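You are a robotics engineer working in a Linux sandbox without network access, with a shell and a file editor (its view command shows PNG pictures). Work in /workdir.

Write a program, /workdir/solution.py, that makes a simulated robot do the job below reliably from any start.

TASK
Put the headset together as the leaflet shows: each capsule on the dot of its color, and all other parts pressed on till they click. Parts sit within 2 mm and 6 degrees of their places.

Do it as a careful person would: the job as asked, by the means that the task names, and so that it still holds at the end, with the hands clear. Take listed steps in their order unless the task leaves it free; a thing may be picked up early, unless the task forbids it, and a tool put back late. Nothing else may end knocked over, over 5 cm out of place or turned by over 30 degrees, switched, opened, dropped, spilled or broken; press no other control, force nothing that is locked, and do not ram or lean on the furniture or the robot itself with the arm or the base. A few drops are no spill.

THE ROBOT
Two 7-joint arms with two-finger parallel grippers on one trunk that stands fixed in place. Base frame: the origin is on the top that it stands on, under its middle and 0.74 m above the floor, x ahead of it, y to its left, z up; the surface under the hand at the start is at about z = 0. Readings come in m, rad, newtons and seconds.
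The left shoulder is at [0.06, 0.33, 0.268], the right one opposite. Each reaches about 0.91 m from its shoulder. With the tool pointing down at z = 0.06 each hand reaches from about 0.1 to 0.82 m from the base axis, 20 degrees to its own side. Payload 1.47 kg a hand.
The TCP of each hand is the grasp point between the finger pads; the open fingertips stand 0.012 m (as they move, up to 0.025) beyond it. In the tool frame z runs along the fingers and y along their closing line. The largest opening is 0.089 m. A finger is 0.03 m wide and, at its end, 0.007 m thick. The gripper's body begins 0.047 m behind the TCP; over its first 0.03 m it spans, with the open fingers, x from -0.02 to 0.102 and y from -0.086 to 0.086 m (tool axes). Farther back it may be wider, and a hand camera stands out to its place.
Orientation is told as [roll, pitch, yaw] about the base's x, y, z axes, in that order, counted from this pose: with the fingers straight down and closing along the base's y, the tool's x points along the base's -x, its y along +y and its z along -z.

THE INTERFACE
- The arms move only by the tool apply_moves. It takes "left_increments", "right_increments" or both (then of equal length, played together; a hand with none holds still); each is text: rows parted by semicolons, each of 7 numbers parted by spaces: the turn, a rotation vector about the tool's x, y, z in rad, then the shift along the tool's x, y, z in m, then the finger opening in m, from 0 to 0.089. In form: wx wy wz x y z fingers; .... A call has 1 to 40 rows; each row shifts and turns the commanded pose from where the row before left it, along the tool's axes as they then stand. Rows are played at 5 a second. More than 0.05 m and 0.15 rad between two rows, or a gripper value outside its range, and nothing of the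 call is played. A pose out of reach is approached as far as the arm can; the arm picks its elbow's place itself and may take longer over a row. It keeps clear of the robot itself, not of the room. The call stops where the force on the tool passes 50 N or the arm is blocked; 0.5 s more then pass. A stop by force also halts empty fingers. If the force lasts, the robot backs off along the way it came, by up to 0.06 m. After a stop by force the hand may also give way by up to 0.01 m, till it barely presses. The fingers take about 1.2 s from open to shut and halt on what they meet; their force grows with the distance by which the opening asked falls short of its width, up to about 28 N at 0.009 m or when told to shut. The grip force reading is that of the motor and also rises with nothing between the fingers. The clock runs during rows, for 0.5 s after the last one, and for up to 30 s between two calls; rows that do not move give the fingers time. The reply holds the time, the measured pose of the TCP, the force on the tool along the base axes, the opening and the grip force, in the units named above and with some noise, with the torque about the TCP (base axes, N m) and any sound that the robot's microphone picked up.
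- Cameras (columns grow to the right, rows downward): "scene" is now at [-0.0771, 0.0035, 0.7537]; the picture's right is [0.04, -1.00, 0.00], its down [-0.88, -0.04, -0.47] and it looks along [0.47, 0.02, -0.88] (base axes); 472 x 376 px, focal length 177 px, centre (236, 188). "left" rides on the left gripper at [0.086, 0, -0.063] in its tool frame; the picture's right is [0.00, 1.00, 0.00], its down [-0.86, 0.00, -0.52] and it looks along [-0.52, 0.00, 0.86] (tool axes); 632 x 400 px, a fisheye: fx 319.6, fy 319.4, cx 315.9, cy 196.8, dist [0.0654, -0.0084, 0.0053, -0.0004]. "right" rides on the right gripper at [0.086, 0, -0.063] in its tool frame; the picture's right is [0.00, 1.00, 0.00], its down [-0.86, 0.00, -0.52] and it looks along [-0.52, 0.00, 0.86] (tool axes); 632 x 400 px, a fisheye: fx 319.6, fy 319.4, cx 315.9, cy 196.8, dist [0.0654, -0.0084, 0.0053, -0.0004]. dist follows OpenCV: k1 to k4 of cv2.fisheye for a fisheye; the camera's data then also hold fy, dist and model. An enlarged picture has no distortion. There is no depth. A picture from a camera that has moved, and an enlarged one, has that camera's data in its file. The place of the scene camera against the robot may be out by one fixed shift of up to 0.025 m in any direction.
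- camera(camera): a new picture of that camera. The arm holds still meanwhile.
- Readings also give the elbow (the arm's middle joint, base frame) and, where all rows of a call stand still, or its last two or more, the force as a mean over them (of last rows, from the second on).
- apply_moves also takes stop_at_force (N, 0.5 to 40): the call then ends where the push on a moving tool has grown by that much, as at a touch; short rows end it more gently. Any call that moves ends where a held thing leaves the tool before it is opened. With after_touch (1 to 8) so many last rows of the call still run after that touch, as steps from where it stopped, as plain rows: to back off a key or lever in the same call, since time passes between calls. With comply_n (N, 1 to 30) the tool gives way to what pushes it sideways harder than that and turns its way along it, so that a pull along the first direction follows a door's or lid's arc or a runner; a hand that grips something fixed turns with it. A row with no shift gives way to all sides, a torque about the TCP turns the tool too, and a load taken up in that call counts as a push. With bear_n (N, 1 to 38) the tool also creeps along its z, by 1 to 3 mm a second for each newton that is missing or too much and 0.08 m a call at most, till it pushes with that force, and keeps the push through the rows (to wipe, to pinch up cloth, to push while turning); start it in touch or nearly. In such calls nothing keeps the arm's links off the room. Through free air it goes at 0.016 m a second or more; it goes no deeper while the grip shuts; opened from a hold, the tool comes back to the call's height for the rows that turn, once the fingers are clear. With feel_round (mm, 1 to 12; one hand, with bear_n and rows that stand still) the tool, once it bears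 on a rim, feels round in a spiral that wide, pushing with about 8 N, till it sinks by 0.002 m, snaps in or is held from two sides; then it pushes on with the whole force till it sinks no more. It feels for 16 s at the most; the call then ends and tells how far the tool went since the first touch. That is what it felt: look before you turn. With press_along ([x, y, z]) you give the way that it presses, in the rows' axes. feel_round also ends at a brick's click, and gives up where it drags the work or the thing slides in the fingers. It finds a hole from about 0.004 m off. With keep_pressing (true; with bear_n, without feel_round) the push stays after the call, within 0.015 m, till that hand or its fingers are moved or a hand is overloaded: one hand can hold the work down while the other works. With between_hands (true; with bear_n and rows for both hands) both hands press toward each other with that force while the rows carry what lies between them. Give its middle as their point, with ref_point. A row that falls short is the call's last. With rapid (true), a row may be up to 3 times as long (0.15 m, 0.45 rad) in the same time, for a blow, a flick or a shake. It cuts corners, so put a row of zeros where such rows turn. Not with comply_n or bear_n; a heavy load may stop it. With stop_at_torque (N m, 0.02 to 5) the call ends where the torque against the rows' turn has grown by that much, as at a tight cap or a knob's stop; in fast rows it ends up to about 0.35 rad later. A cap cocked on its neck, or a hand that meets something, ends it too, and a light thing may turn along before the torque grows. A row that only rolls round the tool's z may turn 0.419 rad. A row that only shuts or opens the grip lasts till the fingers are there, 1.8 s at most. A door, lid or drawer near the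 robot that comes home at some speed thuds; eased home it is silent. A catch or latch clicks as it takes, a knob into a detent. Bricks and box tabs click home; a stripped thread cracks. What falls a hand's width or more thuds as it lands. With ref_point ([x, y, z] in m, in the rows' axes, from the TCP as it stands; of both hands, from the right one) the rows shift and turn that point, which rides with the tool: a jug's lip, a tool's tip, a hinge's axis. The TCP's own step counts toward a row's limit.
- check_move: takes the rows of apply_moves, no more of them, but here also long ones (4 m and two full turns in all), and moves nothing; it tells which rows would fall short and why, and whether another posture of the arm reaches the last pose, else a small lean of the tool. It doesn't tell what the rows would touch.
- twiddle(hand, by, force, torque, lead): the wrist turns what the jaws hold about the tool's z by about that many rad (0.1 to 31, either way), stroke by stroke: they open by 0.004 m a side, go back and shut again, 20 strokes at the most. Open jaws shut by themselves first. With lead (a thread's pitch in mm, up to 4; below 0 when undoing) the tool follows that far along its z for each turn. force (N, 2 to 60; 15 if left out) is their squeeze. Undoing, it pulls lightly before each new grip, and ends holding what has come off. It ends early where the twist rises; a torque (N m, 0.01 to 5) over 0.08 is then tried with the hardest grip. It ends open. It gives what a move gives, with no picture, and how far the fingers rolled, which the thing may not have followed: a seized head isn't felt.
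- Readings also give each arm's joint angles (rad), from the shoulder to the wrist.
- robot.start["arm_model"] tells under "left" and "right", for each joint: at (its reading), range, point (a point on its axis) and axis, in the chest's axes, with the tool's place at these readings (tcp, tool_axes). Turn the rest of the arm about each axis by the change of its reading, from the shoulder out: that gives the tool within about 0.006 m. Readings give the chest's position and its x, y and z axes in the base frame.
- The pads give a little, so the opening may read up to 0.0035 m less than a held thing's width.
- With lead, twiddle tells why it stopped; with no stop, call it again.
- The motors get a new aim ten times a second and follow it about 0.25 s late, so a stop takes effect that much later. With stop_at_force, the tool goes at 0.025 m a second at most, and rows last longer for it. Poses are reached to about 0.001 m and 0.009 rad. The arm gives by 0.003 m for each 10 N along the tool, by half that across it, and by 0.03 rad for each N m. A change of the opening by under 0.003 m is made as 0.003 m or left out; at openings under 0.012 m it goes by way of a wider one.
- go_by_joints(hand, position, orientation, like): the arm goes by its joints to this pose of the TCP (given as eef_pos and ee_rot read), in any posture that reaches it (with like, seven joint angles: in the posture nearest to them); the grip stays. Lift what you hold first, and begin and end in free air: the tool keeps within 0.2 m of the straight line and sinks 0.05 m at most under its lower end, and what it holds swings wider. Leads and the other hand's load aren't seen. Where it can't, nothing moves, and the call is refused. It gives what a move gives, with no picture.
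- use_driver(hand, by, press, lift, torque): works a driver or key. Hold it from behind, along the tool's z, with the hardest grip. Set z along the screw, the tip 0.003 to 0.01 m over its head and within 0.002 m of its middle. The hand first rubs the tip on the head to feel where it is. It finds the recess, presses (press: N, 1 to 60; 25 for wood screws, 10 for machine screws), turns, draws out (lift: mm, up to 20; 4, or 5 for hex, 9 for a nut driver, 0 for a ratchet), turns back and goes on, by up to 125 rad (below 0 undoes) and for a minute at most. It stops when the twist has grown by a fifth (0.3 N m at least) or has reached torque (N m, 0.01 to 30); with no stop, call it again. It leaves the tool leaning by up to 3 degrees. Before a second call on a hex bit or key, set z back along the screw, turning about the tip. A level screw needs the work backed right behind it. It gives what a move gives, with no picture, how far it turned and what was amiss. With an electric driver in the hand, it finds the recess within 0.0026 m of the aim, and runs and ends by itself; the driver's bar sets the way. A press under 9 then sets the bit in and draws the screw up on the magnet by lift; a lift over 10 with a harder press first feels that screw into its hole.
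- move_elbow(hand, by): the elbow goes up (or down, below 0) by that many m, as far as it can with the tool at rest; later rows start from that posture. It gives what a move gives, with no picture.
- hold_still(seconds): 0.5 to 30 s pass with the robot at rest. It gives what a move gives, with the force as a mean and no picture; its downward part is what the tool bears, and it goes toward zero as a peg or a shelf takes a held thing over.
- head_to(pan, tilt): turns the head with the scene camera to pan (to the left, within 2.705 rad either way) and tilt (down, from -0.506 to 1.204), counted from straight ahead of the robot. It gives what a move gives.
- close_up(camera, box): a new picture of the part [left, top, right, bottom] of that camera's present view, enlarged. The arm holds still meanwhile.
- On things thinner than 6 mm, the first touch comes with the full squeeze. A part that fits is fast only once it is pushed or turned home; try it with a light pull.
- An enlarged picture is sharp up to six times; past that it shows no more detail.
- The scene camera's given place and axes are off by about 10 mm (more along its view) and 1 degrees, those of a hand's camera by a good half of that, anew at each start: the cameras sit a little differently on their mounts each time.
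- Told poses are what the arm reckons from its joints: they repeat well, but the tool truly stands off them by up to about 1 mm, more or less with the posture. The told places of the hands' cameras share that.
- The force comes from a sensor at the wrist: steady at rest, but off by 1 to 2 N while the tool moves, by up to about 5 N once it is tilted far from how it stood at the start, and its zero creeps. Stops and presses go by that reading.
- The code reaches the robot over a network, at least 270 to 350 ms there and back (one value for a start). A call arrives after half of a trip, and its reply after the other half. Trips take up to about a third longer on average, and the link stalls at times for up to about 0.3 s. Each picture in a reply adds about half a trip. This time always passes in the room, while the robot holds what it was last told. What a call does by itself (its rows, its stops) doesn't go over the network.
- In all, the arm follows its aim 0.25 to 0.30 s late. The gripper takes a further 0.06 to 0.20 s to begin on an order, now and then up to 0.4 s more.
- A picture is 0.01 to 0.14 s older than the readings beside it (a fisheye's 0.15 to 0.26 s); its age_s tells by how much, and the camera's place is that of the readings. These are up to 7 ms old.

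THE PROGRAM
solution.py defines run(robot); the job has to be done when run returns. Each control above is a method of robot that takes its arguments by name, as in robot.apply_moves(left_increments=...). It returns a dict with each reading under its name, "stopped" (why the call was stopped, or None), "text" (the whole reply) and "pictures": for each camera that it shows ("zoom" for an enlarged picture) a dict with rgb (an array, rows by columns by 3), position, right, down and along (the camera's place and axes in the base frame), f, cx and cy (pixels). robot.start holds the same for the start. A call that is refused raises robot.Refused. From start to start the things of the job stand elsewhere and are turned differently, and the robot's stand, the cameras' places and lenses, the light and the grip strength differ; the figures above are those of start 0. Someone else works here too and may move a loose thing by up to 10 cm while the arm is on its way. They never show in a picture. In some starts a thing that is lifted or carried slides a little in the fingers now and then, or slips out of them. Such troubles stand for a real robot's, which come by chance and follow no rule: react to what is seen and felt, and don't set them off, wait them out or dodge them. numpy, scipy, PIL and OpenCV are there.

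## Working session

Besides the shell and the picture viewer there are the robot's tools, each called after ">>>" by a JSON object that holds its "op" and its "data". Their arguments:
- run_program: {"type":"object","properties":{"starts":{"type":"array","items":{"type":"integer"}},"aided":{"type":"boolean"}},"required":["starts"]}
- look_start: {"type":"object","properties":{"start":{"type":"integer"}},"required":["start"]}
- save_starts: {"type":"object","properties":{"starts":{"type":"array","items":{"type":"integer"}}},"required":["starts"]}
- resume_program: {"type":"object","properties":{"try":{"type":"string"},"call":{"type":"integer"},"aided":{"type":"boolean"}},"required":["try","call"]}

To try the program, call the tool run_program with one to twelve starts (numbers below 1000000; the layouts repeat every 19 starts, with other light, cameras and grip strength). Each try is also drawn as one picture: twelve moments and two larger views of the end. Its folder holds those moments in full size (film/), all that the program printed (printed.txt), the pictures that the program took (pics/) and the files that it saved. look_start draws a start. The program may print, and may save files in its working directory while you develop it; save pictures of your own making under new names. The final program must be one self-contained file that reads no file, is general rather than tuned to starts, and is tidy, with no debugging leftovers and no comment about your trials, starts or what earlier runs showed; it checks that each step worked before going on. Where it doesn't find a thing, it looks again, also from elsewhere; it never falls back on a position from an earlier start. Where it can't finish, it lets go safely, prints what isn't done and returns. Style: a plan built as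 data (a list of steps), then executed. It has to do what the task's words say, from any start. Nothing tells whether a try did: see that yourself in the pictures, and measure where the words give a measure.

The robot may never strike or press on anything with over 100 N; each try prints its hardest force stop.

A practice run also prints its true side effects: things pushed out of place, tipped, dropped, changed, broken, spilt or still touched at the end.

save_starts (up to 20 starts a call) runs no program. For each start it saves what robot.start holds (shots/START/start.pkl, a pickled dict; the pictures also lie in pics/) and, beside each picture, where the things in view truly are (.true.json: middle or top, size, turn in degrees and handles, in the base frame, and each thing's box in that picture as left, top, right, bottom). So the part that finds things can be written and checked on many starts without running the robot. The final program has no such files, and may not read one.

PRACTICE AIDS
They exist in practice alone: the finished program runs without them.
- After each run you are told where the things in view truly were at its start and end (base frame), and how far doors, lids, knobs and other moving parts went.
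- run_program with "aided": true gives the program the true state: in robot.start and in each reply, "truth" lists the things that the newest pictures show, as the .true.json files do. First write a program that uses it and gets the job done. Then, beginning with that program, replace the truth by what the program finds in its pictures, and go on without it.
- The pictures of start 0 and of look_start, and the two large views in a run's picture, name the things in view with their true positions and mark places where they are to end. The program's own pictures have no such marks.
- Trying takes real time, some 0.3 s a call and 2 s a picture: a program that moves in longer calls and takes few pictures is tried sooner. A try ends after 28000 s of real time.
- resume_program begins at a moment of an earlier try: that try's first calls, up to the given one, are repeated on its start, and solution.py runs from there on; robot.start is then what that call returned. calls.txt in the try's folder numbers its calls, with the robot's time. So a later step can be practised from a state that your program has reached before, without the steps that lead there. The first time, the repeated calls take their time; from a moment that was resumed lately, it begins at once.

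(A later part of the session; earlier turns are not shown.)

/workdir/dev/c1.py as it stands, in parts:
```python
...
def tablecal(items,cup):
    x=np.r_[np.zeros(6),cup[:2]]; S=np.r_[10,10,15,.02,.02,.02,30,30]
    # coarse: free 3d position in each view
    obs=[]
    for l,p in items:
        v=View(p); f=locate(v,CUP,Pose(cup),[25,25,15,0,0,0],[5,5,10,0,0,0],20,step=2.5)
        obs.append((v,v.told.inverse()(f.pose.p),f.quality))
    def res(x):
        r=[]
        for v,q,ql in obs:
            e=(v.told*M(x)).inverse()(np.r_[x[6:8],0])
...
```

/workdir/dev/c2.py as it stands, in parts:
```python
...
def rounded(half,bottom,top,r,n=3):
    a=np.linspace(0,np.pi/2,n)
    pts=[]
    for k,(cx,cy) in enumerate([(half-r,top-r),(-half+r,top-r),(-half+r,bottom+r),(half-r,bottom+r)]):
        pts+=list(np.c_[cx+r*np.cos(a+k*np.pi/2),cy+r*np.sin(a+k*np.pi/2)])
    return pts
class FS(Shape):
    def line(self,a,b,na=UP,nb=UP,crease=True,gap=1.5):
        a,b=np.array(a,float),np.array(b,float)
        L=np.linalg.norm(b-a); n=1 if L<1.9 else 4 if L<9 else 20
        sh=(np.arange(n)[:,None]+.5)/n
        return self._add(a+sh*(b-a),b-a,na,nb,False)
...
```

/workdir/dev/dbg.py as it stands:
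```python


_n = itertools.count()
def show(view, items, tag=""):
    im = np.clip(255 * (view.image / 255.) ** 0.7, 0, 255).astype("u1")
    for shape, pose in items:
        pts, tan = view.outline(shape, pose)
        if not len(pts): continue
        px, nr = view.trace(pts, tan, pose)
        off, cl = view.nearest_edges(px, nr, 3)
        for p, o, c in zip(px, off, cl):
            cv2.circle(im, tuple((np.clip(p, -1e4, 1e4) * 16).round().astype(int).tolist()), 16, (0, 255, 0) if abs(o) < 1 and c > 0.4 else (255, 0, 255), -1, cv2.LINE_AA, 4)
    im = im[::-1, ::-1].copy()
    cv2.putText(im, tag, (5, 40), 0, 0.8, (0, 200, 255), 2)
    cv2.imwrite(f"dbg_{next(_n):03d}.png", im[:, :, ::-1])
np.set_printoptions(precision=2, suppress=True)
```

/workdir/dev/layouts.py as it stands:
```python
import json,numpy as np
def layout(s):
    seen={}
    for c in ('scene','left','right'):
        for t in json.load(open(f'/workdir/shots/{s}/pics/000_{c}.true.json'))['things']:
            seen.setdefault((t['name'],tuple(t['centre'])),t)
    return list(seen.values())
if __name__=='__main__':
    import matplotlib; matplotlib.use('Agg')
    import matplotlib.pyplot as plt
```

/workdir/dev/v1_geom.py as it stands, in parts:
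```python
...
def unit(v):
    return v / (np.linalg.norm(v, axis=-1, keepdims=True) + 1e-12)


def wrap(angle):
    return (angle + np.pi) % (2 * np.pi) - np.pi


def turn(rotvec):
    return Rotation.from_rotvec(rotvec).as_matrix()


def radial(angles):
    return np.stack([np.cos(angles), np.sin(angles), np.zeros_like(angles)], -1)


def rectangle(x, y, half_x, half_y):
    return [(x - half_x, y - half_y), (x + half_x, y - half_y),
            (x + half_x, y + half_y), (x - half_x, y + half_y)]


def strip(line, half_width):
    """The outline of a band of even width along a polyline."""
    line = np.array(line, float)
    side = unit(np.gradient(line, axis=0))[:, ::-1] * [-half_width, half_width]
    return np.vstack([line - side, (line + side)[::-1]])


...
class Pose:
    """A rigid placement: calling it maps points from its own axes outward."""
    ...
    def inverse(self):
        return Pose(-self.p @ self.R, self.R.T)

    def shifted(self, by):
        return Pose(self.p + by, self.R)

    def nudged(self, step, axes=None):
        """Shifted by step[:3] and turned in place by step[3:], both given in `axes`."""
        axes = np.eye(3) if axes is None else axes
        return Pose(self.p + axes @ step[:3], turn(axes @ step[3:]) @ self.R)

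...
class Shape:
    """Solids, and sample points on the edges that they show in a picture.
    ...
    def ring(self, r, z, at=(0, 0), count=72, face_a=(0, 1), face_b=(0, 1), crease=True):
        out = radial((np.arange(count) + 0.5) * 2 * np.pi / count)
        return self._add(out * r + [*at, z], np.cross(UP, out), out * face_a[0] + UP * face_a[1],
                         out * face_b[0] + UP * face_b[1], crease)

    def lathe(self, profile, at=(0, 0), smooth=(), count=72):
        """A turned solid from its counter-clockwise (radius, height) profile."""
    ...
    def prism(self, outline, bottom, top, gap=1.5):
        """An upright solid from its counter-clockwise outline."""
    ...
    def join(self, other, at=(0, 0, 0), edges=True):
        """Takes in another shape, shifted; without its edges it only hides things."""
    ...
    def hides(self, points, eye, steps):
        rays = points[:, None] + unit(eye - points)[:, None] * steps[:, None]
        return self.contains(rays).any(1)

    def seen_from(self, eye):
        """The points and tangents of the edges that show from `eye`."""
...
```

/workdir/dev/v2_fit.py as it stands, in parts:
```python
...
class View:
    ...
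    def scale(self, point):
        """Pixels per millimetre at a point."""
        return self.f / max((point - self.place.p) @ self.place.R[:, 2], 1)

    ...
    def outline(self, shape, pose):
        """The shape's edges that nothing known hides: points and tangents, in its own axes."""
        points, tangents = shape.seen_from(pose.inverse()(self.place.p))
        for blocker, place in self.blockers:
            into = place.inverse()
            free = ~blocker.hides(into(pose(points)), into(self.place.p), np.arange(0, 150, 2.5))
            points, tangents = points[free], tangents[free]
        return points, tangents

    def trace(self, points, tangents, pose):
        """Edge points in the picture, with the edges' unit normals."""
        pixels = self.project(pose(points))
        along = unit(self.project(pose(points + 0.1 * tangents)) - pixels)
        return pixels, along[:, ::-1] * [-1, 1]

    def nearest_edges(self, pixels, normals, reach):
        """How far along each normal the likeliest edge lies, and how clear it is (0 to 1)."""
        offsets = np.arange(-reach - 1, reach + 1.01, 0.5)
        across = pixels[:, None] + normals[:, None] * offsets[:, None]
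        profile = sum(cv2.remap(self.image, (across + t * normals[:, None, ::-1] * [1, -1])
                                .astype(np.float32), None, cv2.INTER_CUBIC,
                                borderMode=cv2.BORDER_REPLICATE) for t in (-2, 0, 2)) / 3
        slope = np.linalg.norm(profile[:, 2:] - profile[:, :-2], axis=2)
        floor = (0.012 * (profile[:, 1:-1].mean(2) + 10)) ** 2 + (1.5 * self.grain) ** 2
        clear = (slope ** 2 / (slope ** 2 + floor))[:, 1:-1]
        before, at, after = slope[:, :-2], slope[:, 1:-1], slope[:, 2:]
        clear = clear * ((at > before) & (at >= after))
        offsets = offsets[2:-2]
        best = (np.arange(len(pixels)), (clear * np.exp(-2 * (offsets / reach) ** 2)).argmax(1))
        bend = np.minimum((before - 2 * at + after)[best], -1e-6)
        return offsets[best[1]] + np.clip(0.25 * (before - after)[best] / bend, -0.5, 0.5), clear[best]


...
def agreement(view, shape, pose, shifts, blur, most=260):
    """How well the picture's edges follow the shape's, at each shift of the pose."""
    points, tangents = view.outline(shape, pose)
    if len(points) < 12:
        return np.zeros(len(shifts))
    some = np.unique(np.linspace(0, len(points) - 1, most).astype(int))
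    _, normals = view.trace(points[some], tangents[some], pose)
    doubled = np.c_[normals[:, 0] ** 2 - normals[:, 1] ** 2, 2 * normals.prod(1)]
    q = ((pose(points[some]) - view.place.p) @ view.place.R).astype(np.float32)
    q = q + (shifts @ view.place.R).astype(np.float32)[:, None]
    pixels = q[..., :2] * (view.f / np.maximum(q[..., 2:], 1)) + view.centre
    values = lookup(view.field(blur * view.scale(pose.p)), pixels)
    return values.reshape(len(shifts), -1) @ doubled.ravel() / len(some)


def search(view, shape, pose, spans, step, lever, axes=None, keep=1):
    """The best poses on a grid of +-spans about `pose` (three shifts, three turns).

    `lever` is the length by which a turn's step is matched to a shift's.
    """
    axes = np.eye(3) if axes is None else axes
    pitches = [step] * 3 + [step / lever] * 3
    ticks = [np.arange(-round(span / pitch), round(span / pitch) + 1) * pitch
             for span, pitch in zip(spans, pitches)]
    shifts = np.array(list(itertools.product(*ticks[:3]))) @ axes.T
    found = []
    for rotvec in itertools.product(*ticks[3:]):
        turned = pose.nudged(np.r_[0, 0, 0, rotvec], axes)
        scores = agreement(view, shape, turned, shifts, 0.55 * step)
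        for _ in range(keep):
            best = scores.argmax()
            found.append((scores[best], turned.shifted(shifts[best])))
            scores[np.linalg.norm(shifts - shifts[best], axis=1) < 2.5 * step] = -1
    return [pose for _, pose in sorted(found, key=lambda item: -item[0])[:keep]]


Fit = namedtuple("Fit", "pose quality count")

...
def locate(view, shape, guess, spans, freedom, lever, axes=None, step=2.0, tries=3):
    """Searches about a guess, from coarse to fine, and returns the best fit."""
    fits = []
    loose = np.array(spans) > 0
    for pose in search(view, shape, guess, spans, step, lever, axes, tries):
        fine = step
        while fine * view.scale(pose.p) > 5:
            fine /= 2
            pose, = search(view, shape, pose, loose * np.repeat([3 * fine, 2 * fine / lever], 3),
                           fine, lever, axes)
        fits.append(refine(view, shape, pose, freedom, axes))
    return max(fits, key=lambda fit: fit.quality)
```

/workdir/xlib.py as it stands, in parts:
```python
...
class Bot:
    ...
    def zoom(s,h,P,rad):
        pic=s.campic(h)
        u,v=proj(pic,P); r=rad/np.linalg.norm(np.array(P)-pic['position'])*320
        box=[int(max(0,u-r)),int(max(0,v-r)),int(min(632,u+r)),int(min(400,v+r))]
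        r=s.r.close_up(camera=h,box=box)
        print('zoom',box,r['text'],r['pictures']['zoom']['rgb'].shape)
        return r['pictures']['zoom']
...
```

View /tmp/a.png

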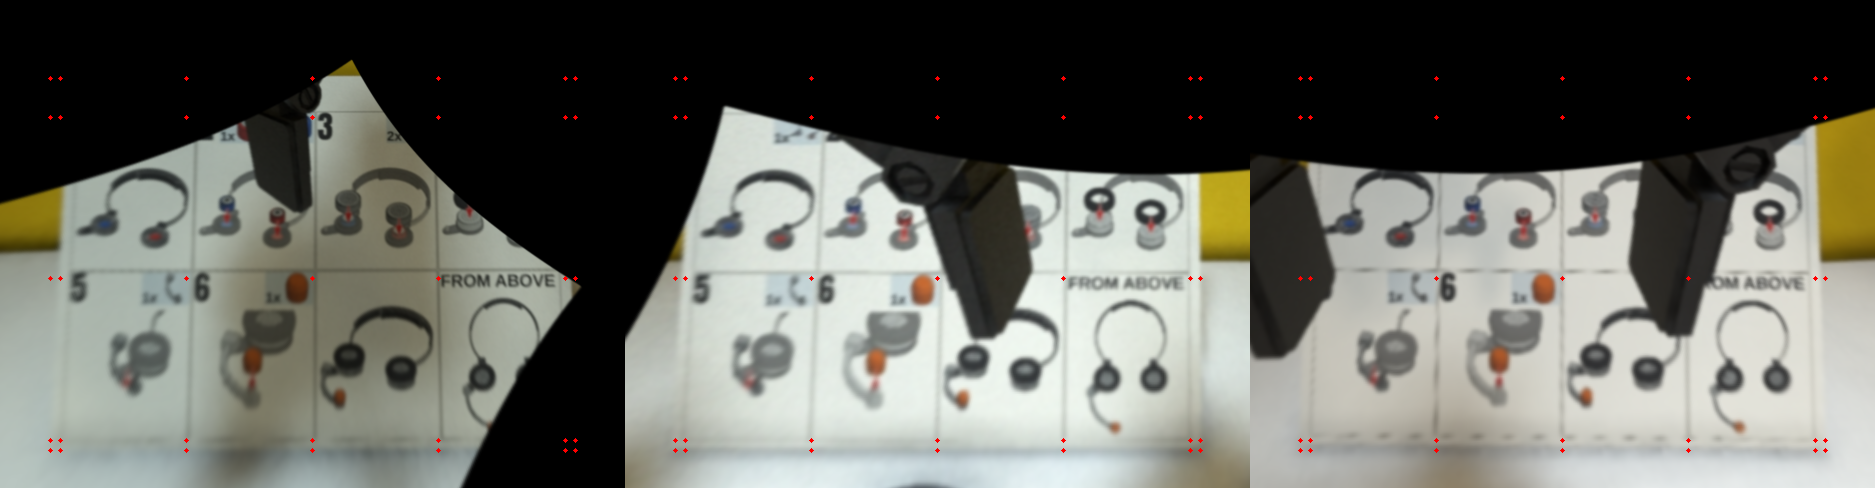

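```bash
mkdir -p /workdir/src; cd /workdir/src; cp ../dev/v1_geom.py s1_geom.py
python3 - <<'E'
s=open('s1_geom.py').read()
s=s.replace('''def strip(line''','''def rounded(half_width, bottom, top, radius):
    """The outline of a rectangle whose two lower corners are rounded."""
    arc = radial(np.radians([0, 45, 90]))[:, :2] * radius
    corner = [half_width - radius, -bottom - radius] + arc
    return np.vstack([corner * [-1, -1], corner[::-1] * [1, -1],
                      [(half_width, top), (-half_width, top)]])


def strip(line''')
open('s1_geom.py','w').write(s)
E
cat > s2_fit.py <<'E'
# ----------------------------------------------------------------------------
# Pictures, and fitting a shape's edges to them
# ----------------------------------------------------------------------------

def told_place(picture):
    axes = np.column_stack([picture["right"], picture["down"], picture["along"]])
    return Pose(np.array(picture["position"]) * 1000, Rotation.from_matrix(axes).as_matrix())


def straightened(picture, f=230, size=(800, 520)):
    """A fisheye picture as a pinhole camera would have taken it."""
    def matrix(focal, cx, cy):
        return np.array([[focal, 0, cx], [0, focal, cy], [0, 0, 1.0]])
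    cx, cy = size[0] / 2, size[1] / 2
    maps = cv2.fisheye.initUndistortRectifyMap(
        matrix(picture["f"], picture["cx"], picture["cy"]), np.array(picture["dist"]),
        np.eye(3), matrix(f, cx, cy), size, cv2.CV_32FC1)
    rgb = cv2.remap(picture["rgb"], *maps, cv2.INTER_LINEAR, borderMode=cv2.BORDER_REFLECT)
    return dict(picture, rgb=rgb, f=f, cx=cx, cy=cy)


class View:
    """An undistorted picture, the camera's place, and the placed shapes that block its sight."""

    def __init__(self, picture, place, blockers=()):
        self.place, self.blockers = place, list(blockers)
        self.f, self.centre = picture["f"], np.array([picture["cx"], picture["cy"]])
        self.image = cv2.GaussianBlur(picture["rgb"].astype(np.float32), (0, 0), 1.0)
        self.size = np.array(self.image.shape[1::-1])
        gradient = sum(way * cv2.Sobel(self.image, cv2.CV_32F, dx, 1 - dx) / 8
                       for way, dx in ((1, 1), (1j, 0)))
        power = (abs(gradient) ** 2).sum(2)
        level = cv2.GaussianBlur(self.image.mean(2), (0, 0), 3) + 10
        self.grain = math.sqrt(np.percentile(power, 35))
        # The edge direction as a doubled angle, with a length that saturates with contrast.
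        field = (gradient ** 2).sum(2) / (power + (0.012 * level) ** 2 + (2 * self.grain) ** 2)
        self._fields = {0: np.dstack([field.real, field.imag]).astype(np.float32)}

    def project(self, points):
        q = (points - self.place.p) @ self.place.R
        return q[..., :2] / np.maximum(q[..., 2:], 1) * self.f + self.centre

    def within(self, pixels, margin=3):
        return ((pixels > margin) & (pixels < self.size - 1 - margin)).all(-1)

    def scale(self, point):
        """Pixels per millimetre at a point."""
        return self.f / np.linalg.norm(point - self.place.p)

    def field(self, blur):
        level = max(0, round(2 * math.log2(max(blur, 1e-3))))
        if level not in self._fields:
            self._fields[level] = cv2.GaussianBlur(self._fields[0], (0, 0), 2 ** (level / 2))
        return self._fields[level]

    def colour(self, points):
        pixels = np.clip(self.project(points).round().astype(int), 0, self.size - 1)
        return np.median(self.image[pixels[:, 1], pixels[:, 0]], axis=0)

    def outline(self, shape, pose):
        """The shape's edges that nothing known hides: points and tangents, in its own axes."""
        points, tangents = shape.seen_from(pose.inverse()(self.place.p))
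        for blocker, place in self.blockers:
            into = place.inverse()
            free = ~blocker.hides(into(pose(points)), into(self.place.p), np.arange(0, 150, 2.5))
            points, tangents = points[free], tangents[free]
        return points, tangents

    def trace(self, points, tangents, pose):
        """Edge points in the picture, with the edges' unit normals."""
        pixels = self.project(pose(points))
        along = unit(self.project(pose(points + 0.1 * tangents)) - pixels)
        return pixels, along[:, ::-1] * [-1, 1]

    def agreement(self, shape, pose, shifts, blur, most=260):
        """How well the picture's edges follow the shape's, at each shift of the pose."""
        points, tangents = self.outline(shape, pose)
        if len(points) < 12:
            return np.zeros(len(shifts))
        some = np.unique(np.linspace(0, len(points) - 1, most).astype(int))
        _, normals = self.trace(points[some], tangents[some], pose)
        doubled = np.c_[normals[:, 0] ** 2 - normals[:, 1] ** 2, 2 * normals.prod(1)]
        q = ((pose(points[some]) - self.place.p) @ self.place.R).astype(np.float32)
        q = q + (shifts @ self.place.R).astype(np.float32)[:, None]
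        pixels = q[..., :2] * (self.f / np.maximum(q[..., 2:], 1)) + self.centre.astype(np.float32)
        field = self.field(blur * self.scale(pose.p))
        values = np.concatenate([cv2.remap(field, pixels[i:i + 30000], None, cv2.INTER_LINEAR)
                                 for i in range(0, len(shifts), 30000)])
        return values.reshape(len(shifts), -1) @ doubled.ravel().astype(np.float32) / len(some)

    def nearest_edges(self, pixels, normals, reach):
        """How far along each normal the likeliest edge lies, and how clear it is (0 to 1)."""
        offsets = np.arange(-reach - 1, reach + 1.01, 0.5)
        across = pixels[:, None] + normals[:, None] * offsets[:, None]
        profile = sum(cv2.remap(self.image, (across + t * normals[:, None, ::-1] * [1, -1])
                                .astype(np.float32), None, cv2.INTER_CUBIC,
                                borderMode=cv2.BORDER_REPLICATE) for t in (-2, 0, 2)) / 3
        slope = np.linalg.norm(profile[:, 2:] - profile[:, :-2], axis=2)
        floor = (0.012 * (profile[:, 1:-1].mean(2) + 10)) ** 2 + (1.5 * self.grain) ** 2
        clear = (slope ** 2 / (slope ** 2 + floor))[:, 1:-1]
        before, at, after = slope[:, :-2], slope[:, 1:-1], slope[:, 2:]
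        clear = clear * ((at > before) & (at >= after))
        offsets = offsets[2:-2]
        best = (np.arange(len(pixels)), (clear * np.exp(-2 * (offsets / reach) ** 2)).argmax(1))
        bend = np.minimum((before - 2 * at + after)[best], -1e-6)
        between = np.clip(0.25 * (before - after)[best] / bend, -0.5, 0.5)
        return offsets[best[1]] + between, clear[best]

    def misses(self, shape, pose, axes, reach):
        """For each edge point in view: how the six pose values move it, its miss, its clarity."""
        points, tangents = self.outline(shape, pose)
        pixels, normals = self.trace(points, tangents, pose)
        inside = self.within(pixels)
        if not inside.any():
            return np.zeros((0, 8))
        points, pixels, normals = points[inside], pixels[inside], normals[inside]
        slopes = [((self.project(pose.nudged(1e-4 * e, axes)(points)) - pixels) * normals).sum(1)
                  / 1e-4 for e in np.eye(6)]
        return np.column_stack([*slopes, *self.nearest_edges(pixels, normals, reach)])


Fit = namedtuple("Fit", "pose quality count")


class Match:
    """Finds the one pose of shapes that are each seen in a view of their own.

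    Shifts and turns are counted in `axes`; by `lever` a turn is weighed against a shift.
    """

    def __init__(self, *sights, lever=20.0, axes=np.eye(3)):
        self.sights, self.lever, self.axes = sights, lever, axes

    def search(self, pose, spans, step, keep=1):
        """The best poses on a grid of +-spans about `pose` (three shifts, three turns)."""
        pitches = [step] * 3 + [step / self.lever] * 3
        ticks = [np.arange(-round(span / pitch), round(span / pitch) + 1) * pitch
                 for span, pitch in zip(spans, pitches)]
        shifts = np.array(list(itertools.product(*ticks[:3]))) @ self.axes.T
        found = []
        for rotvec in itertools.product(*ticks[3:]):
            turned = pose.nudged(np.r_[0, 0, 0, rotvec], self.axes)
            scores = sum(view.agreement(shape, turned, shifts, 0.55 * step)
                         for view, shape in self.sights)
            for _ in range(keep):
                best = scores.argmax()
                found.append((scores[best], turned.shifted(shifts[best])))
                scores[np.linalg.norm(shifts - shifts[best], axis=1) < 2.5 * step] = -1
        return [pose for _, pose in sorted(found, key=lambda item: -item[0])[:keep]]

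    def refine(self, pose, freedom, reaches=(8, 5, 3, 2.5)):
        """Draws the pose onto the pictures' edges; `freedom` says how far each of the six may go.

        The quality is the share of the edges in view that the pictures bear out.
        """
        freedom = np.maximum(freedom, 1e-6)
        total = np.zeros(6)
        for reach in reaches:
            rows = np.vstack([view.misses(shape, pose, self.axes, reach)
                              for view, shape in self.sights])
            if len(rows) < 12:
                return Fit(pose, 0.0, 0)
            slopes, offsets, clear = rows[:, :6], rows[:, 6], rows[:, 7]
            step = np.zeros(6)
            for _ in range(6):
                weight = clear / (1 + ((offsets - slopes @ step) / (0.35 * reach)) ** 2) ** 2 / 4
                step = np.linalg.solve(
                    slopes.T @ (slopes * weight[:, None]) + np.diag(freedom ** -2),
                    slopes.T @ (weight * offsets) - total / freedom ** 2)
            pose, total = pose.nudged(step, self.axes), total + step
        miss = offsets - slopes @ step
        return Fit(pose, float(np.mean(clear * np.exp(-0.5 * (miss / 0.9) ** 2))), len(rows))

    def locate(self, guess, spans, freedom, step=2.0, tries=3):
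        """Searches about a guess, from coarse to fine, and returns the best fit."""
        fits = []
        loose = np.array(spans) > 0
        for pose in self.search(guess, spans, step, tries):
            fine = step
            while fine * max(view.scale(pose.p) for view, _ in self.sights) > 5:
                fine /= 2
                pose, = self.search(pose, loose * np.repeat([3 * fine, 2 * fine / self.lever], 3), fine)
            fits.append(self.refine(pose, freedom))
        return max(fits, key=lambda fit: fit.quality * min(fit.count, 200))


E
cat > ../dev/sl.py <<'E'
import json,cv2,numpy as np,glob,pickle,time,itertools
def load(path):
    j=json.load(open(path+'.json'))
    for k in('position','right','down','along','dist'):
        if k in j:j[k]=np.array(j[k])
    j['rgb']=cv2.imread(path+'.png')[:,:,::-1].copy()
    return j
_src=''.join(open(f).read() for f in sorted(glob.glob('/workdir/src/s*.py')))
open('/tmp/_cat.py','w').write(_src)
exec(compile(_src,'/tmp/_cat.py','exec'),globals())
exec(open('/workdir/dev/dbg.py').read(),globals())
def data(s):
    log=json.load(open(f'/workdir/runs/020_start{s}/log.json'))
    pics=sorted(glob.glob(f'/workdir/runs/020_start{s}/pics/*zoom.png'))[1:]
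    return [(l,load(p[:-4])) for l,p in zip(log,pics)]
from layouts import layout
E
cat > ../dev/c3.py <<'E'
from sl import *
CAM=Pose([-86,0,63],Rotation.from_euler('zyx',[-90,31.15,180],degrees=True).as_matrix())
SIDEWAYS=Pose(R=turn([np.pi/2,0,0]))
def finger_outline(opening):
    s=Shape(); tip=-fingertips(opening)
    for side in(-1,1):
        for half,bottom,radius,inner,outer in((14.57,1.14,2.59,0,1.93),(15.85,0,3.47,1.93,6.96),(7.85,9.2,3.36,6.96,13.9)):
            s.prism(rounded(half,tip+bottom,tip+36,radius),*sorted(side*(opening/2+np.array([inner,outer]))),gap=1.0)
    s.edges=s.edges[s.edges[:,1]<tip+28]; s.edges[:,12]=0
    return s
def fingertips(opening): return float(np.interp(opening, [0, 16, 28, 47, 57, 70, 89],[24.4, 25.4, 25.1, 23.3, 21.7, 18.8, 12.3]))
for s in (0,115,116,117):
    D=data(s)
    for side in('left','right'):
        S=[(View(p,CAM),finger_outline(l[2])) for l,p in D if l[0]=='finger' and l[1]==side]
        ref=None
        for use in((0,1,2),(0,),(1,),(2,),(0,2),(0,1)):
            t=time.time()
            f=Match(*[S[i] for i in use],axes=CAM.R).locate(SIDEWAYS,[18,18,26,0,0,0],[10,10,15,.012,.012,.012],step=2.5)
            cam=(f.pose*SIDEWAYS.inverse()).inverse()*CAM; m=CAM.inverse()*cam
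            x=np.r_[m.p,100*Rotation.from_matrix(m.R).as_rotvec()]
            if ref is None: ref=cam; print(s,side,x,round(f.quality,2),round(time.time()-t,1))
            else:
                P=np.array([[-30,0,-70],[0,0,-25],[100,100,-300.]]); e=(cam*ref.inverse())(P)-P
                print('      ',use,round(f.quality,2),'seat-held',e[0]-e[1],'held',e[1],'far',e[2])
E
cd ../dev; python3 c3.py
```

```text
0 left [ 2.7  -1.49 13.83  0.46 -0.66  0.01] 0.82 0.7
       (0,) 0.95 seat-held [-0. -0.  0.] held [ 0.23 -0.02 -0.37] far [ 0.33 -0.37 -0.46]
       (1,) 0.9 seat-held [-0.05  0.    0.03] held [-0.09  0.    0.12] far [-0.41  0.05  0.03]
       (2,) 0.77 seat-held [ 0.03  0.02 -0.02] held [0.01 0.   0.07] far [0.08 0.53 0.29]
       (0, 2) 0.81 seat-held [ 0.2  -0.   -0.13] held [ 0.18 -0.01 -0.13] far [ 1.41 -0.1   0.29]
       (0, 1) 0.86 seat-held [ 0.05 -0.   -0.04] held [ 0.06 -0.01 -0.1 ] far [ 0.48 -0.28 -0.05]
0 right [ 2.7   1.24 -2.63 -0.33 -0.75 -0.47] 0.85 0.7
       (0,) 0.94 seat-held [-0.14  0.01  0.09] held [-0.03 -0.01 -0.07] far [-0.86 -0.04 -0.38]
       (1,) 0.92 seat-held [-0.18  0.    0.12] held [ 0.1   0.02 -0.2 ] far [-1.02  0.09 -0.58]
       (2,) 0.86 seat-held [-0.19  0.03  0.13] held [-0.28  0.05  0.33] far [-1.58  0.52  0.03]
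       (0, 2) 0.87 seat-held [-0.12  0.01  0.08] held [-0.17  0.01  0.18] far [-0.92  0.22 -0.02]
       (0, 1) 0.92 seat-held [-0.2  -0.01  0.13] held [ 0.03 -0.   -0.16] far [-1.18 -0.05 -0.61]
115 left [ 6.54  6.94  3.97 -0.14  1.08 -0.6 ] 0.87 0.8
       (0,) 0.92 seat-held [-0.05  0.01  0.03] held [-0.04 -0.01  0.03] far [-0.29 -0.15 -0.11]
       (1,) 0.88 seat-held [-0.02  0.01  0.01] held [ 0.06  0.01 -0.1 ] far [ 0.16 -0.56 -0.27]
       (2,) 0.83 seat-held [-0.07 -0.03  0.04] held [-0.06  0.08 -0.  ] far [-0.05 -1.26 -0.48]
       (0, 2) 0.88 seat-held [-0.03 -0.01  0.02] held [-0.05 -0.    0.05] far [-0.23 -0.04 -0.03]
       (0, 1) 0.89 seat-held [-0.04  0.01  0.03] held [ 0.01 -0.   -0.03] far [-0.22 -0.06 -0.13]
115 right [ 1.58  1.65  6.5   0.32 -0.34  0.28] 0.93 0.7
       (0,) 0.97 seat-held [ 0.08  0.02 -0.05] held [-0.04 -0.    0.07] far [ 0.48 -0.05  0.24]
       (1,) 0.94 seat-held [ 0.05  0.   -0.03] held [0.06 0.   0.03] far [0.35 0.08 0.17]
       (2,) 0.89 seat-held [ 0.11  0.02 -0.07] held [ 0.08  0.   -0.04] far [0.57 0.6  0.36]
       (0, 2) 0.92 seat-held [ 0.  0. -0.] held [-0.02 -0.   -0.  ] far [0.   0.01 0.01]
       (0, 1) 0.95 seat-held [-0.02  0.01  0.01] held [-0.02 -0.    0.03] far [-0.12 -0.02 -0.01]
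116 left [-3.89 -1.4   1.27 -0.1  -0.29 -0.57] 0.86 0.7
       (0,) 0.91 seat-held [-0.11  0.02  0.07] held [ 0.2  -0.01 -0.33] far [-0.33 -0.25 -0.61]
       (1,) 0.89 seat-held [-0.09  0.    0.06] held [-0.06  0.01  0.04] far [-0.66  0.14 -0.13]
       (2,) 0.87 seat-held [-0.17 -0.01  0.11] held [-0.21 -0.01  0.1 ] far [-1.27 -0.   -0.28]
       (0, 2) 0.84 seat-held [ 0.06 -0.   -0.04] held [ 0.05 -0.01 -0.04] far [ 0.46 -0.1   0.08]
       (0, 1) 0.87 seat-held [-0.13 -0.    0.09] held [ 0.03 -0.   -0.1 ] far [-0.72 -0.13 -0.42]
116 right [-1.72 -5.08  2.25  0.06  0.08  0.23] 0.78 0.6
       (0,) 0.92 seat-held [ 0.04  0.02 -0.03] held [ 0.67 -0.04 -0.8 ] far [ 0.67  0.83 -0.48]
       (1,) 0.9 seat-held [-0.01 -0.    0.01] held [-0.01 -0.04  0.11] far [-0.38  0.79  0.28]
       (2,) 0.87 seat-held [ 0.01  0.01 -0.01] held [ 0.   -0.03  0.02] far [-0.17  0.72  0.23]
       (0, 2) 0.74 seat-held [ 0.04 -0.01 -0.02] held [ 0.04  0.01 -0.05] far [ 0.27 -0.07  0.  ]
       (0, 1) 0.74 seat-held [-0.01  0.    0.  ] held [ 0.03 -0.   -0.04] far [-0.    0.03 -0.05]
117 left [-6.86  2.93  1.49  0.15  0.9  -0.08] 0.94 0.7
       (0,) 0.96 seat-held [ 0.02  0.   -0.01] held [-0.05 -0.01  0.05] far [ 0.12 -0.15  0.06]
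       (1,) 0.97 seat-held [-0.06  0.    0.04] held [ 0.09  0.02 -0.11] far [-0.17 -0.21 -0.28]
       (2,) 0.94 seat-held [-0.08 -0.02  0.05] held [-0.11  0.03  0.09] far [-0.38 -0.64 -0.25]
       (0, 2) 0.95 seat-held [-0.04 -0.01  0.03] held [-0.08 -0.01  0.07] far [-0.34 -0.06 -0.05]
       (0, 1) 0.95 seat-held [-0.08  0.01  0.05] held [ 0.01  0.   -0.06] far [-0.45 -0.04 -0.25]
117 right [ 4.93 -0.34  8.09 -0.57  0.18 -0.35] 0.79 0.8
       (0,) 0.89 seat-held [-0.18 -0.    0.12] held [ 0.13 -0.04 -0.22] far [-0.83 -0.54 -0.75]
       (1,) 0.9 seat-held [-0.19 -0.01  0.13] held [-0.42  0.02  0.49] far [-1.42 -0.54 -0.08]
       (2,) 0.89 seat-held [-0.2  -0.02  0.13] held [-0.13  0.01 -0.1 ] far [-1.18 -0.55 -0.69]
       (0, 2) 0.87 seat-held [ 0.06 -0.02 -0.04] held [ 0.11 -0.01 -0.1 ] far [ 0.48 -0.12 -0.01]
       (0, 1) 0.75 seat-held [-0.17  0.02  0.11] held [-0.25  0.03  0.26] far [-1.25  0.06 -0.09]
```

```bash
cd /workdir/dev; cat > c4.py <<'E'
from sl import *
import sys
def leaflet_shape():
    board=Pose(R=turn([np.radians(60),0,0])); s=Shape(); n=board.R[:,2]
    for x in(-210,-101,0,101,210): s.line(*board([(x,0,0),(x,306 if abs(x)>200 else 277,0)]),n,n,gap=8)
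    for y in(4,143,277,306): s.line(*board([(-210,y,0),(210,y,0)]),n,n,gap=8)
    return s
LEAFLET=leaflet_shape()
for s in [*range(21),31,38]:
    t=[t for t in layout(s) if 'leaflet' in t['name']][0]
    T=Pose.level([t['centre'][0]*1000,t['centre'][1]*1000,0],np.radians(t['yaw']))*Pose([0,-96.5,0])
    P={c:load(f'/workdir/shots/{s}/pics/000_{c}') for c in('scene','left','right')}
    V=[View(p if c=='scene' else straightened(p),told_place(p)) for c,p in P.items()]
    t0=time.time()
    m=Match(*[(v,LEAFLET) for v in V],lever=200)
    c=m.search(Pose.level([480,0,0],-np.pi/2),[300,480,0,0,0,1.3],14,keep=6)
    sc=[[float(v.agreement(LEAFLET,p,np.zeros((1,3)),7.7)[0]) for v in V] for p in c]
    far=[sum(a) for p,a in zip(c,sc) if np.linalg.norm(p.p-T.p)>50]
    print(s,(T.inverse()*c[0]).p,round(np.degrees(wrap(c[0].yaw-T.yaw))),np.array(sc[0]),round(sum(sc[0]),2),np.array(far[:1]),round(time.time()-t0,1))
E
python3 c4.py
```

```text
0 [ 8.  -3.5  0. ] 0 [0.26 0.2  0.19] 0.66 [0.59] 7.1
1 [-12.88  -8.97   0.  ] -4 [0.23 0.2  0.17] 0.59 [0.44] 5.5
2 [-4.7   0.59  0.  ] -4 [0.14 0.21 0.15] 0.5 [0.37] 5.9
3 [-4.9   8.94  0.  ] 0 [0.32 0.21 0.28] 0.81 [0.56] 5.4
4 [-0.75 -3.5   0.  ] -1 [0.01 0.24 0.35] 0.6 [0.42] 5.1
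5 [-3.42  2.03  0.  ] 0 [0.26 0.2  0.22] 0.68 [0.51] 4.9
6 [ 0.38 21.44  0.  ] -6 [0.26 0.17 0.12] 0.55 [0.45] 5.1
7 [-13.   10.5   0. ] -4 [0.31 0.2  0.2 ] 0.71 [0.58] 6.0
8 [-3.79 -7.02  0.  ] 0 [0.26 0.26 0.19] 0.71 [0.51] 5.4
9 [-4.13 -1.42  0.  ] 1 [0.13 0.17 0.19] 0.49 [0.35] 4.8
10 [-12.75   6.04   0.  ] -3 [0.26 0.2  0.18] 0.64 [0.55] 5.2
11 [2.11 7.52 0.  ] 2 [0.24 0.2  0.25] 0.69 [0.49] 5.2
12 [-3.1   1.55  0.  ] -1 [0.15 0.19 0.13] 0.47 [] 5.5
13 [-4.57  6.57  0.  ] -1 [0.1  0.17 0.22] 0.5 [0.4] 6.1
14 [6.63 9.66 0.  ] -1 [0.33 0.24 0.17] 0.73 [0.53] 6.0
15 [-7.23 -3.26  0.  ] 1 [0.11 0.14 0.27] 0.53 [0.5] 5.9
16 [4.54 8.57 0.  ] 5 [0.11 0.2  0.21] 0.52 [0.41] 5.1
17 [-1.65 13.3   0.  ] 3 [0.13 0.23 0.22] 0.58 [0.47] 4.8
18 [ 4.  -9.5  0. ] 0 [0.03 0.19 0.29] 0.51 [0.36] 4.9
19 [-6.  10.5  0. ] -4 [0.25 0.19 0.21] 0.65 [0.62] 6.2
20 [ 6.55 -7.24  0.  ] 1 [0.2  0.16 0.17] 0.54 [0.45] 5.8
31 [8.37 9.58 0.  ] 3 [0.27 0.13 0.26] 0.65 [0.44] 5.6
38 [-6.  10.5  0. ] 0 [0.18 0.27 0.22] 0.67 [] 6.0
```

```bash
cd /workdir/dev; cat > c4.py <<'E'
from sl import *
import sys
exec(open('c3.py').read().split('for s in (0,115')[0])
def leaflet_shape():
    board=Pose(R=turn([np.radians(60),0,0])); s=Shape(); n=board.R[:,2]
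    for x in(-210,-101,0,101,210): s.line(*board([(x,0,0),(x,306 if abs(x)>200 else 277,0)]),n,n,gap=8)
    for y in(9,143,277,306): s.line(*board([(-210,y,0),(210,y,0)]),n,n,gap=8)
    return s
LEAFLET=leaflet_shape()
for s in [*range(21),31,38]:
    t=[t for t in layout(s) if 'leaflet' in t['name']][0]
    T=Pose.level([t['centre'][0]*1000,t['centre'][1]*1000,0],np.radians(t['yaw']))*Pose([0,-96.5,0])
    P={c:load(f'/workdir/shots/{s}/pics/000_{c}') for c in('scene','left','right')}
    V=[View(P['scene'],told_place(P['scene']))];qs=[]
    for c in('left','right'):
        p=straightened(P[c]); f=Match((View(p,CAM),finger_outline(88.9)),axes=CAM.R).locate(SIDEWAYS,[18,18,26,0,0,0],[10,10,15,.012,.012,.012],step=2.5)
        cam=(f.pose*SIDEWAYS.inverse()).inverse()*CAM; qs.append(f.quality)
        V.append(View(p,told_place(p)*CAM.inverse()*cam))
    t0=time.time()
    m=Match(*[(v,LEAFLET) for v in V],lever=200)
    c=m.search(Pose.level([480,0,0],-np.pi/2),[300,480,0,0,0,1.3],16,keep=10)
    m=Match(*[(v,LEAFLET) for v in V[1:]],lever=200)
    F=[m.locate(p,[16,16,0,0,0,.08],[10,10,0,0,0,.05],step=5,tries=1) for p in c]
    F.sort(key=lambda f:-f.quality*f.count**.5)
    far=[(round(f.quality,2),f.count) for f in F if np.linalg.norm(f.pose.p-T.p)>30]
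    f=F[0]
    print(s,np.array(qs),(T.inverse()*f.pose).p,round(np.degrees(wrap(f.pose.yaw-T.yaw)),1),round(f.quality,2),f.count,far[:1],round(time.time()-t0,1))
E
python3 c4.py
```

```text
0 [0.88 0.91] [-0.92  2.09  0.  ] -0.3 0.54 667 [(0.47, 644)] 5.0
1 [0.91 0.89] [-1.53 -0.68  0.  ] 0.5 0.53 551 [(0.41, 647)] 4.3
2 [0.92 0.94] [ 0.48 -2.62 -0.  ] 0.5 0.48 756 [(0.43, 717)] 4.8
3 [0.92 0.9 ] [-0.7  -5.66  0.  ] -1.0 0.57 723 [(0.42, 713)] 5.1
4 [0.87 0.87] [-1.11 -3.32 -0.  ] -1.1 0.48 771 [(0.43, 729)] 4.7
5 [0.86 0.91] [-0.12 -2.35  0.  ] 0.1 0.53 663 [(0.46, 705)] 4.5
6 [0.91 0.91] [ 3.57 -3.56  0.  ] -0.1 0.51 778 [(0.42, 777)] 4.8
7 [0.93 0.87] [-1.38 -4.39 -0.  ] -0.1 0.5 663 [(0.45, 652)] 5.1
8 [0.89 0.91] [-0.45 -5.14 -0.  ] -0.3 0.58 742 [(0.46, 682)] 5.3
9 [0.91 0.89] [-0.82 -2.8   0.  ] -0.1 0.49 695 [(0.43, 709)] 4.8
10 [0.92 0.91] [2.05 0.77 0.  ] 0.3 0.56 709 [(0.47, 697)] 5.1
11 [0.89 0.93] [-0.23 -4.65 -0.  ] -0.6 0.56 619 [(0.45, 652)] 4.6
12 [0.88 0.92] [-1.23 -6.02 -0.  ] 0.1 0.52 550 [(0.48, 620)] 4.7
13 [0.92 0.93] [-0.84  3.11 -0.  ] 0.2 0.48 695 [(0.39, 724)] 5.1
14 [0.91 0.92] [-0.06  4.33  0.  ] 0.1 0.54 721 [(0.45, 697)] 5.0
15 [0.88 0.92] [ 3.33 -4.42  0.  ] 0.7 0.5 771 [(0.43, 730)] 3.9
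16 [0.92 0.91] [ 2.17 -2.64  0.  ] 0.6 0.54 778 [(0.46, 752)] 4.6
17 [0.92 0.88] [-3.29  3.24  0.  ] -0.1 0.48 778 [(0.43, 768)] 4.7
18 [0.91 0.88] [ 3.67  0.89 -0.  ] 0.6 0.49 768 [(0.43, 769)] 4.8
19 [0.9  0.92] [ 3.11 -3.55 -0.  ] 1.1 0.48 714 [(0.39, 716)] 5.1
20 [0.93 0.92] [ 1.35 -0.46  0.  ] -0.6 0.5 513 [(0.43, 635)] 4.6
31 [0.86 0.89] [ 3.19 -0.66  0.  ] 1.2 0.54 503 [(0.41, 568)] 4.8
38 [0.91 0.93] [ 0.33 -1.37  0.  ] 0.1 0.56 711 [(0.43, 695)] 5.1
```

```bash
cd /workdir/src; python3 - <<'E'
s=open('s2_fit.py').read()
s=s.replace('''        doubled = np.c_[normals[:, 0] ** 2 - normals[:, 1] ** 2, 2 * normals.prod(1)]
        q =''','''        q =''')
s=s.replace("@ doubled.ravel().astype(np.float32) / len(some)","@ doubled(normals).ravel() / len(some)")
s=s.replace('''class View:''','''def doubled(directions):
    """Unit directions at twice their angle, so that opposite ones come out alike."""
    x, y = directions.T.astype(np.float32)
    return np.c_[x * x - y * y, 2 * x * y]


class View:''')
a=s.index("    def nearest_edges"); b=s.index("    def misses")
s=s[:a]+'''    def nearest_edges(self, pixels, normals, reach):
        """How far along each normal the likeliest edge lies, and how clear it is (0 to 1)."""
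        offsets = np.arange(-reach - 1, reach + 1.01, 0.5)
        across = pixels[:, None] + normals[:, None] * offsets[:, None]
        profile = sum(sample(self.image, across + t * normals[:, None, ::-1] * [1, -1])
                      for t in (-2, 0, 2)) / 3
        slope = np.linalg.norm(profile[:, 2:] - profile[:, :-2], axis=2)
        before, at, after = slope[:, :-2], slope[:, 1:-1], slope[:, 2:]
        clear = (sample(self.field(0), across[:, 2:-2]) * doubled(normals)[:, None]).sum(2)
        clear = np.clip(clear, 0, 1) * ((at > before) & (at >= after))
        offsets = offsets[2:-2]
        best = (np.arange(len(pixels)), (clear * np.exp(-2 * (offsets / reach) ** 2)).argmax(1))
        bend = np.minimum((before - 2 * at + after)[best], -1e-6)
        between = np.clip(0.25 * (before - after)[best] / bend, -0.5, 0.5)
        return offsets[best[1]] + between, clear[best]

'''+s[b:]
s=s.replace('''class View:''','''def sample(image, pixels):
    return cv2.remap(image, pixels.astype(np.float32), None, cv2.INTER_CUBIC,
                     borderMode=cv2.BORDER_REPLICATE)


class View:''')
open('s2_fit.py','w').write(s)
E
cd ../dev; python3 c4.py
```

```text
0 [0.81 0.83] [-0.9   2.17 -0.  ] -0.3 0.47 667 [(0.39, 644)] 5.1
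1 [0.84 0.84] [-1.27 -0.86  0.  ] 0.6 0.44 551 [(0.3, 647)] 4.4
2 [0.86 0.88] [ 0.46 -2.84  0.  ] 0.5 0.38 756 [(0.31, 717)] 4.8
3 [0.86 0.83] [-0.73 -5.82  0.  ] -1.0 0.44 723 [(0.32, 712)] 4.9
4 [0.8  0.79] [ 2.53 -3.58 -0.  ] 1.5 0.47 767 [(0.34, 730)] 4.8
5 [0.77 0.86] [-0.13 -1.99  0.  ] 0.2 0.44 661 [(0.36, 705)] 4.9
6 [0.82 0.83] [ 4.46 -2.29 -0.  ] 0.5 0.4 778 [(0.31, 778)] 4.4
7 [0.86 0.77] [-1.36 -5.17 -0.  ] -0.3 0.42 663 [(0.36, 650)] 4.7
8 [0.8  0.85] [-0.5  -5.25 -0.  ] -0.4 0.48 742 [(0.35, 682)] 4.5
9 [0.84 0.83] [ 3.63 -3.06 -0.  ] 0.7 0.39 695 [(0.32, 709)] 4.5
10 [0.85 0.84] [2.11 0.68 0.  ] 0.4 0.47 709 [(0.38, 670)] 5.1
11 [0.84 0.87] [-0.4  -4.84 -0.  ] -0.6 0.45 619 [(0.34, 652)] 4.5
12 [0.85 0.87] [-1.3  -6.15 -0.  ] 0.1 0.43 550 [(0.38, 620)] 4.7
13 [0.86 0.85] [-0.65  3.22 -0.  ] 0.2 0.4 695 [(0.3, 724)] 4.9
14 [0.85 0.82] [-0.05  3.92  0.  ] 0.1 0.44 721 [(0.35, 697)] 4.9
15 [0.81 0.86] [-2.37 -2.95 -0.  ] -1.0 0.38 772 [(0.33, 730)] 4.1
16 [0.82 0.83] [ 1.92 -2.81  0.  ] 0.7 0.43 778 [(0.32, 778)] 4.9
17 [0.86 0.81] [-3.71  4.72 -0.  ] -0.8 0.39 778 [(0.33, 778)] 4.9
18 [0.83 0.81] [ 3.45  0.75 -0.  ] 0.5 0.4 768 [(0.32, 725)] 4.9
19 [0.84 0.84] [ 3.18 -3.69 -0.  ] 1.2 0.39 713 [(0.31, 716)] 5.1
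20 [0.88 0.87] [ 2.22 -1.72  0.  ] -0.0 0.45 514 [(0.32, 636)] 4.7
31 [0.81 0.85] [ 2.92 -0.84  0.  ] 1.1 0.46 503 [(0.41, 407)] 4.5
38 [0.86 0.86] [ 0.78 -2.77 -0.  ] 0.8 0.47 711 [(0.33, 695)] 5.2
```

```bash
cd /workdir/src; sed -i 's/, borderMode=cv2.BORDER_REFLECT)/)/' s2_fit.py
cat > s3_parts.py <<'E'
# ----------------------------------------------------------------------------
# The headset. The frame's origin lies between its cups, y runs toward the band;
# a loose part's origin is the middle of its underside (for the boom, of its block).
# ----------------------------------------------------------------------------

CUPS = [(-50, 0), (50, 0)]
PEG = (-84, -27)
PIN = (52.1, -73.7)
BOOM_ARM = [(0, -6), (1.2, -23.06), (6.76, -39.17), (16.84, -53.59), (32.54, -65.91), (46.02, -71.26)]

CAPSULE_SHAPE = (Shape().lathe([(0, 0), (14, 0), (14, 15.9), (13, 16.9), (0, 16.9)])
                 .ring(10.5, 17.05).ring(4.1, 17.05, count=36))
GRILLE_SHAPE = Shape().lathe([(0, 0), (23.5, 0), (23.5, 15.1), (22, 16.6), (0, 16.6)])
CUSHION_SHAPE = Shape().lathe(
    [(24, 0), (27, 0), (27.93, 4.44), (28.69, 8.82), (28.13, 12.48), (27.16, 15.06), (25.2, 16.6),
     (22, 17), (19, 16.6), (16.53, 15.33), (15.36, 12.44), (15.75, 8.29), (24, 8.29)],
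    smooth=range(2, 11))
FOAM_SHAPE = Shape().lathe([(0, 0), (9.5, 0), (10.45, 13.75), (9.55, 17.5), (8.45, 20.55),
                            (6.85, 22.3), (4.5, 23.4), (0, 23.4)], smooth=range(2, 7))
BOOM_SHAPE = (Shape().prism(rectangle(0, 0, 7.9, 7.9), 0, 12.45, 0.9)
              .prism(strip(BOOM_ARM, 3), 0.2, 8.65)
              .lathe([(0, 0), (8.5, 0), (8.5, 9), (7.5, 10), (4.5, 10), (4.5, 23), (3.5, 24),
                      (0, 24)], PIN, count=36))


def frame_shape():
    shape = Shape()
    shape.prism([(-72.2, -5.1), (-89.7, -20.15), (-92.1, -23.5), (-92.8, -28), (-90.9, -32.6),
                 (-86.6, -35.65), (-81.45, -35.7), (-59.05, -20.6)], 0, 2.75, 1.1)
    shape.prism(rectangle(*PEG, 3.8, 2.35), 2.75, 9.7, 0.7)
    for cup in CUPS:
        shape.lathe([(0, 1.8), (25.45, 1.8), (25.45, 8.7), (20, 8.9), (20, 12.7), (18.8, 13.9),
                     (15.45, 13.9), (14.45, 12.9), (14.45, 5.1), (0, 5.1)], cup)
        shape.ring(11, 5.15, cup).prism(rectangle(cup[0], 29.7, 7.8, 9.7), 0.8, 7.8)
    return shape


FRAME_SHAPE = frame_shape()
E
cd ../dev; cat > c5.py <<'E'
from sl import *
exec(open('c3.py').read().split('for s in (0,115')[0])
def cams(s):
    D=data(s); out={}
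    for side in('left','right'):
        l,p=[(l,p) for l,p in D if l[0]=='finger' and l[1]==side][1]
        f=Match((View(p,CAM),finger_outline(l[2])),axes=CAM.R).locate(SIDEWAYS,[18,18,26,0,0,0],[10,10,15,.012,.012,.012],step=2.5)
        out[side]=(f.pose*SIDEWAYS.inverse()).inverse()*CAM
    return out
def tiles(s,tags=('far','near')):
    C=cams(s)
    return [View(p,told_place(p)*CAM.inverse()*C[l[1]]) for l,p in data(s) if l[0] in tags]
def truth(s):
    out=[]
    for t in layout(s%19):
        P=Pose.level([t['centre'][0]*1000,t['centre'][1]*1000,0],np.radians(t['yaw']))
        if 'frame' in t['name']: P=P*Pose([8.7,-63.8,0])
        if 'boom' in t['name']: P=P*Pose([-26.3,37.1,0])
        if 'leaflet' in t['name']: P=P*Pose([0,-96.5,0])
        out.append((t['name'],P))
    return out
if __name__=='__main__':
  ims=[]
  for s,ks in((117,(2,3)),(0,(2,6)),(115,(6,7))):
    V=tiles(s); F=[p for n,p in truth(s) if 'frame' in n][0]
    for k in ks:
        v=V[k]; f=Match((v,FRAME_SHAPE),lever=60).locate(F,[6,6,0,0,0,.03],[3,3,0,0,0,.03]); print(s,k,f.quality,f.count,f.pose.p-F.p)
        u,w=np.meshgrid(np.arange(-105,105,0.35),np.arange(175,-40,-0.35))
        im=cv2.remap(v.image,v.project(f.pose(np.dstack([u,w,0*u+(18 if k!=3 else 0)]))).astype('f4'),None,cv2.INTER_CUBIC)
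        im=(255*(np.clip(im,0,255)/255)**.6).astype('u1')
        for r in (70,75.5):
            for a in np.radians(np.arange(0,181,10)): cv2.circle(im,(int((r*np.cos(a)+105)/.35),int((175-88-r*np.sin(a))/.35)),1,(255,0,0),-1)
        ims.append(im)
  cv2.imwrite('/tmp/a.png',np.vstack([np.hstack(ims[:3]),np.hstack(ims[3:])])[:,:,::-1])
E
python3 c5.py
```

```text
117 2 0.6670526802073854 1361 [1.72 1.75 0.  ]
117 3 0.6530380224668887 582 [1.91 2.31 0.  ]
0 2 0.6215950997383228 1340 [-0.8   0.46  0.  ]
0 6 0.7496037625842343 765 [ 0.77 -1.17 -0.  ]
115 6 0.7212392721976005 612 [ 1.88  1.14 -0.  ]
115 7 0.6534103335963822 1319 [ 1.59  0.66 -0.  ]
```

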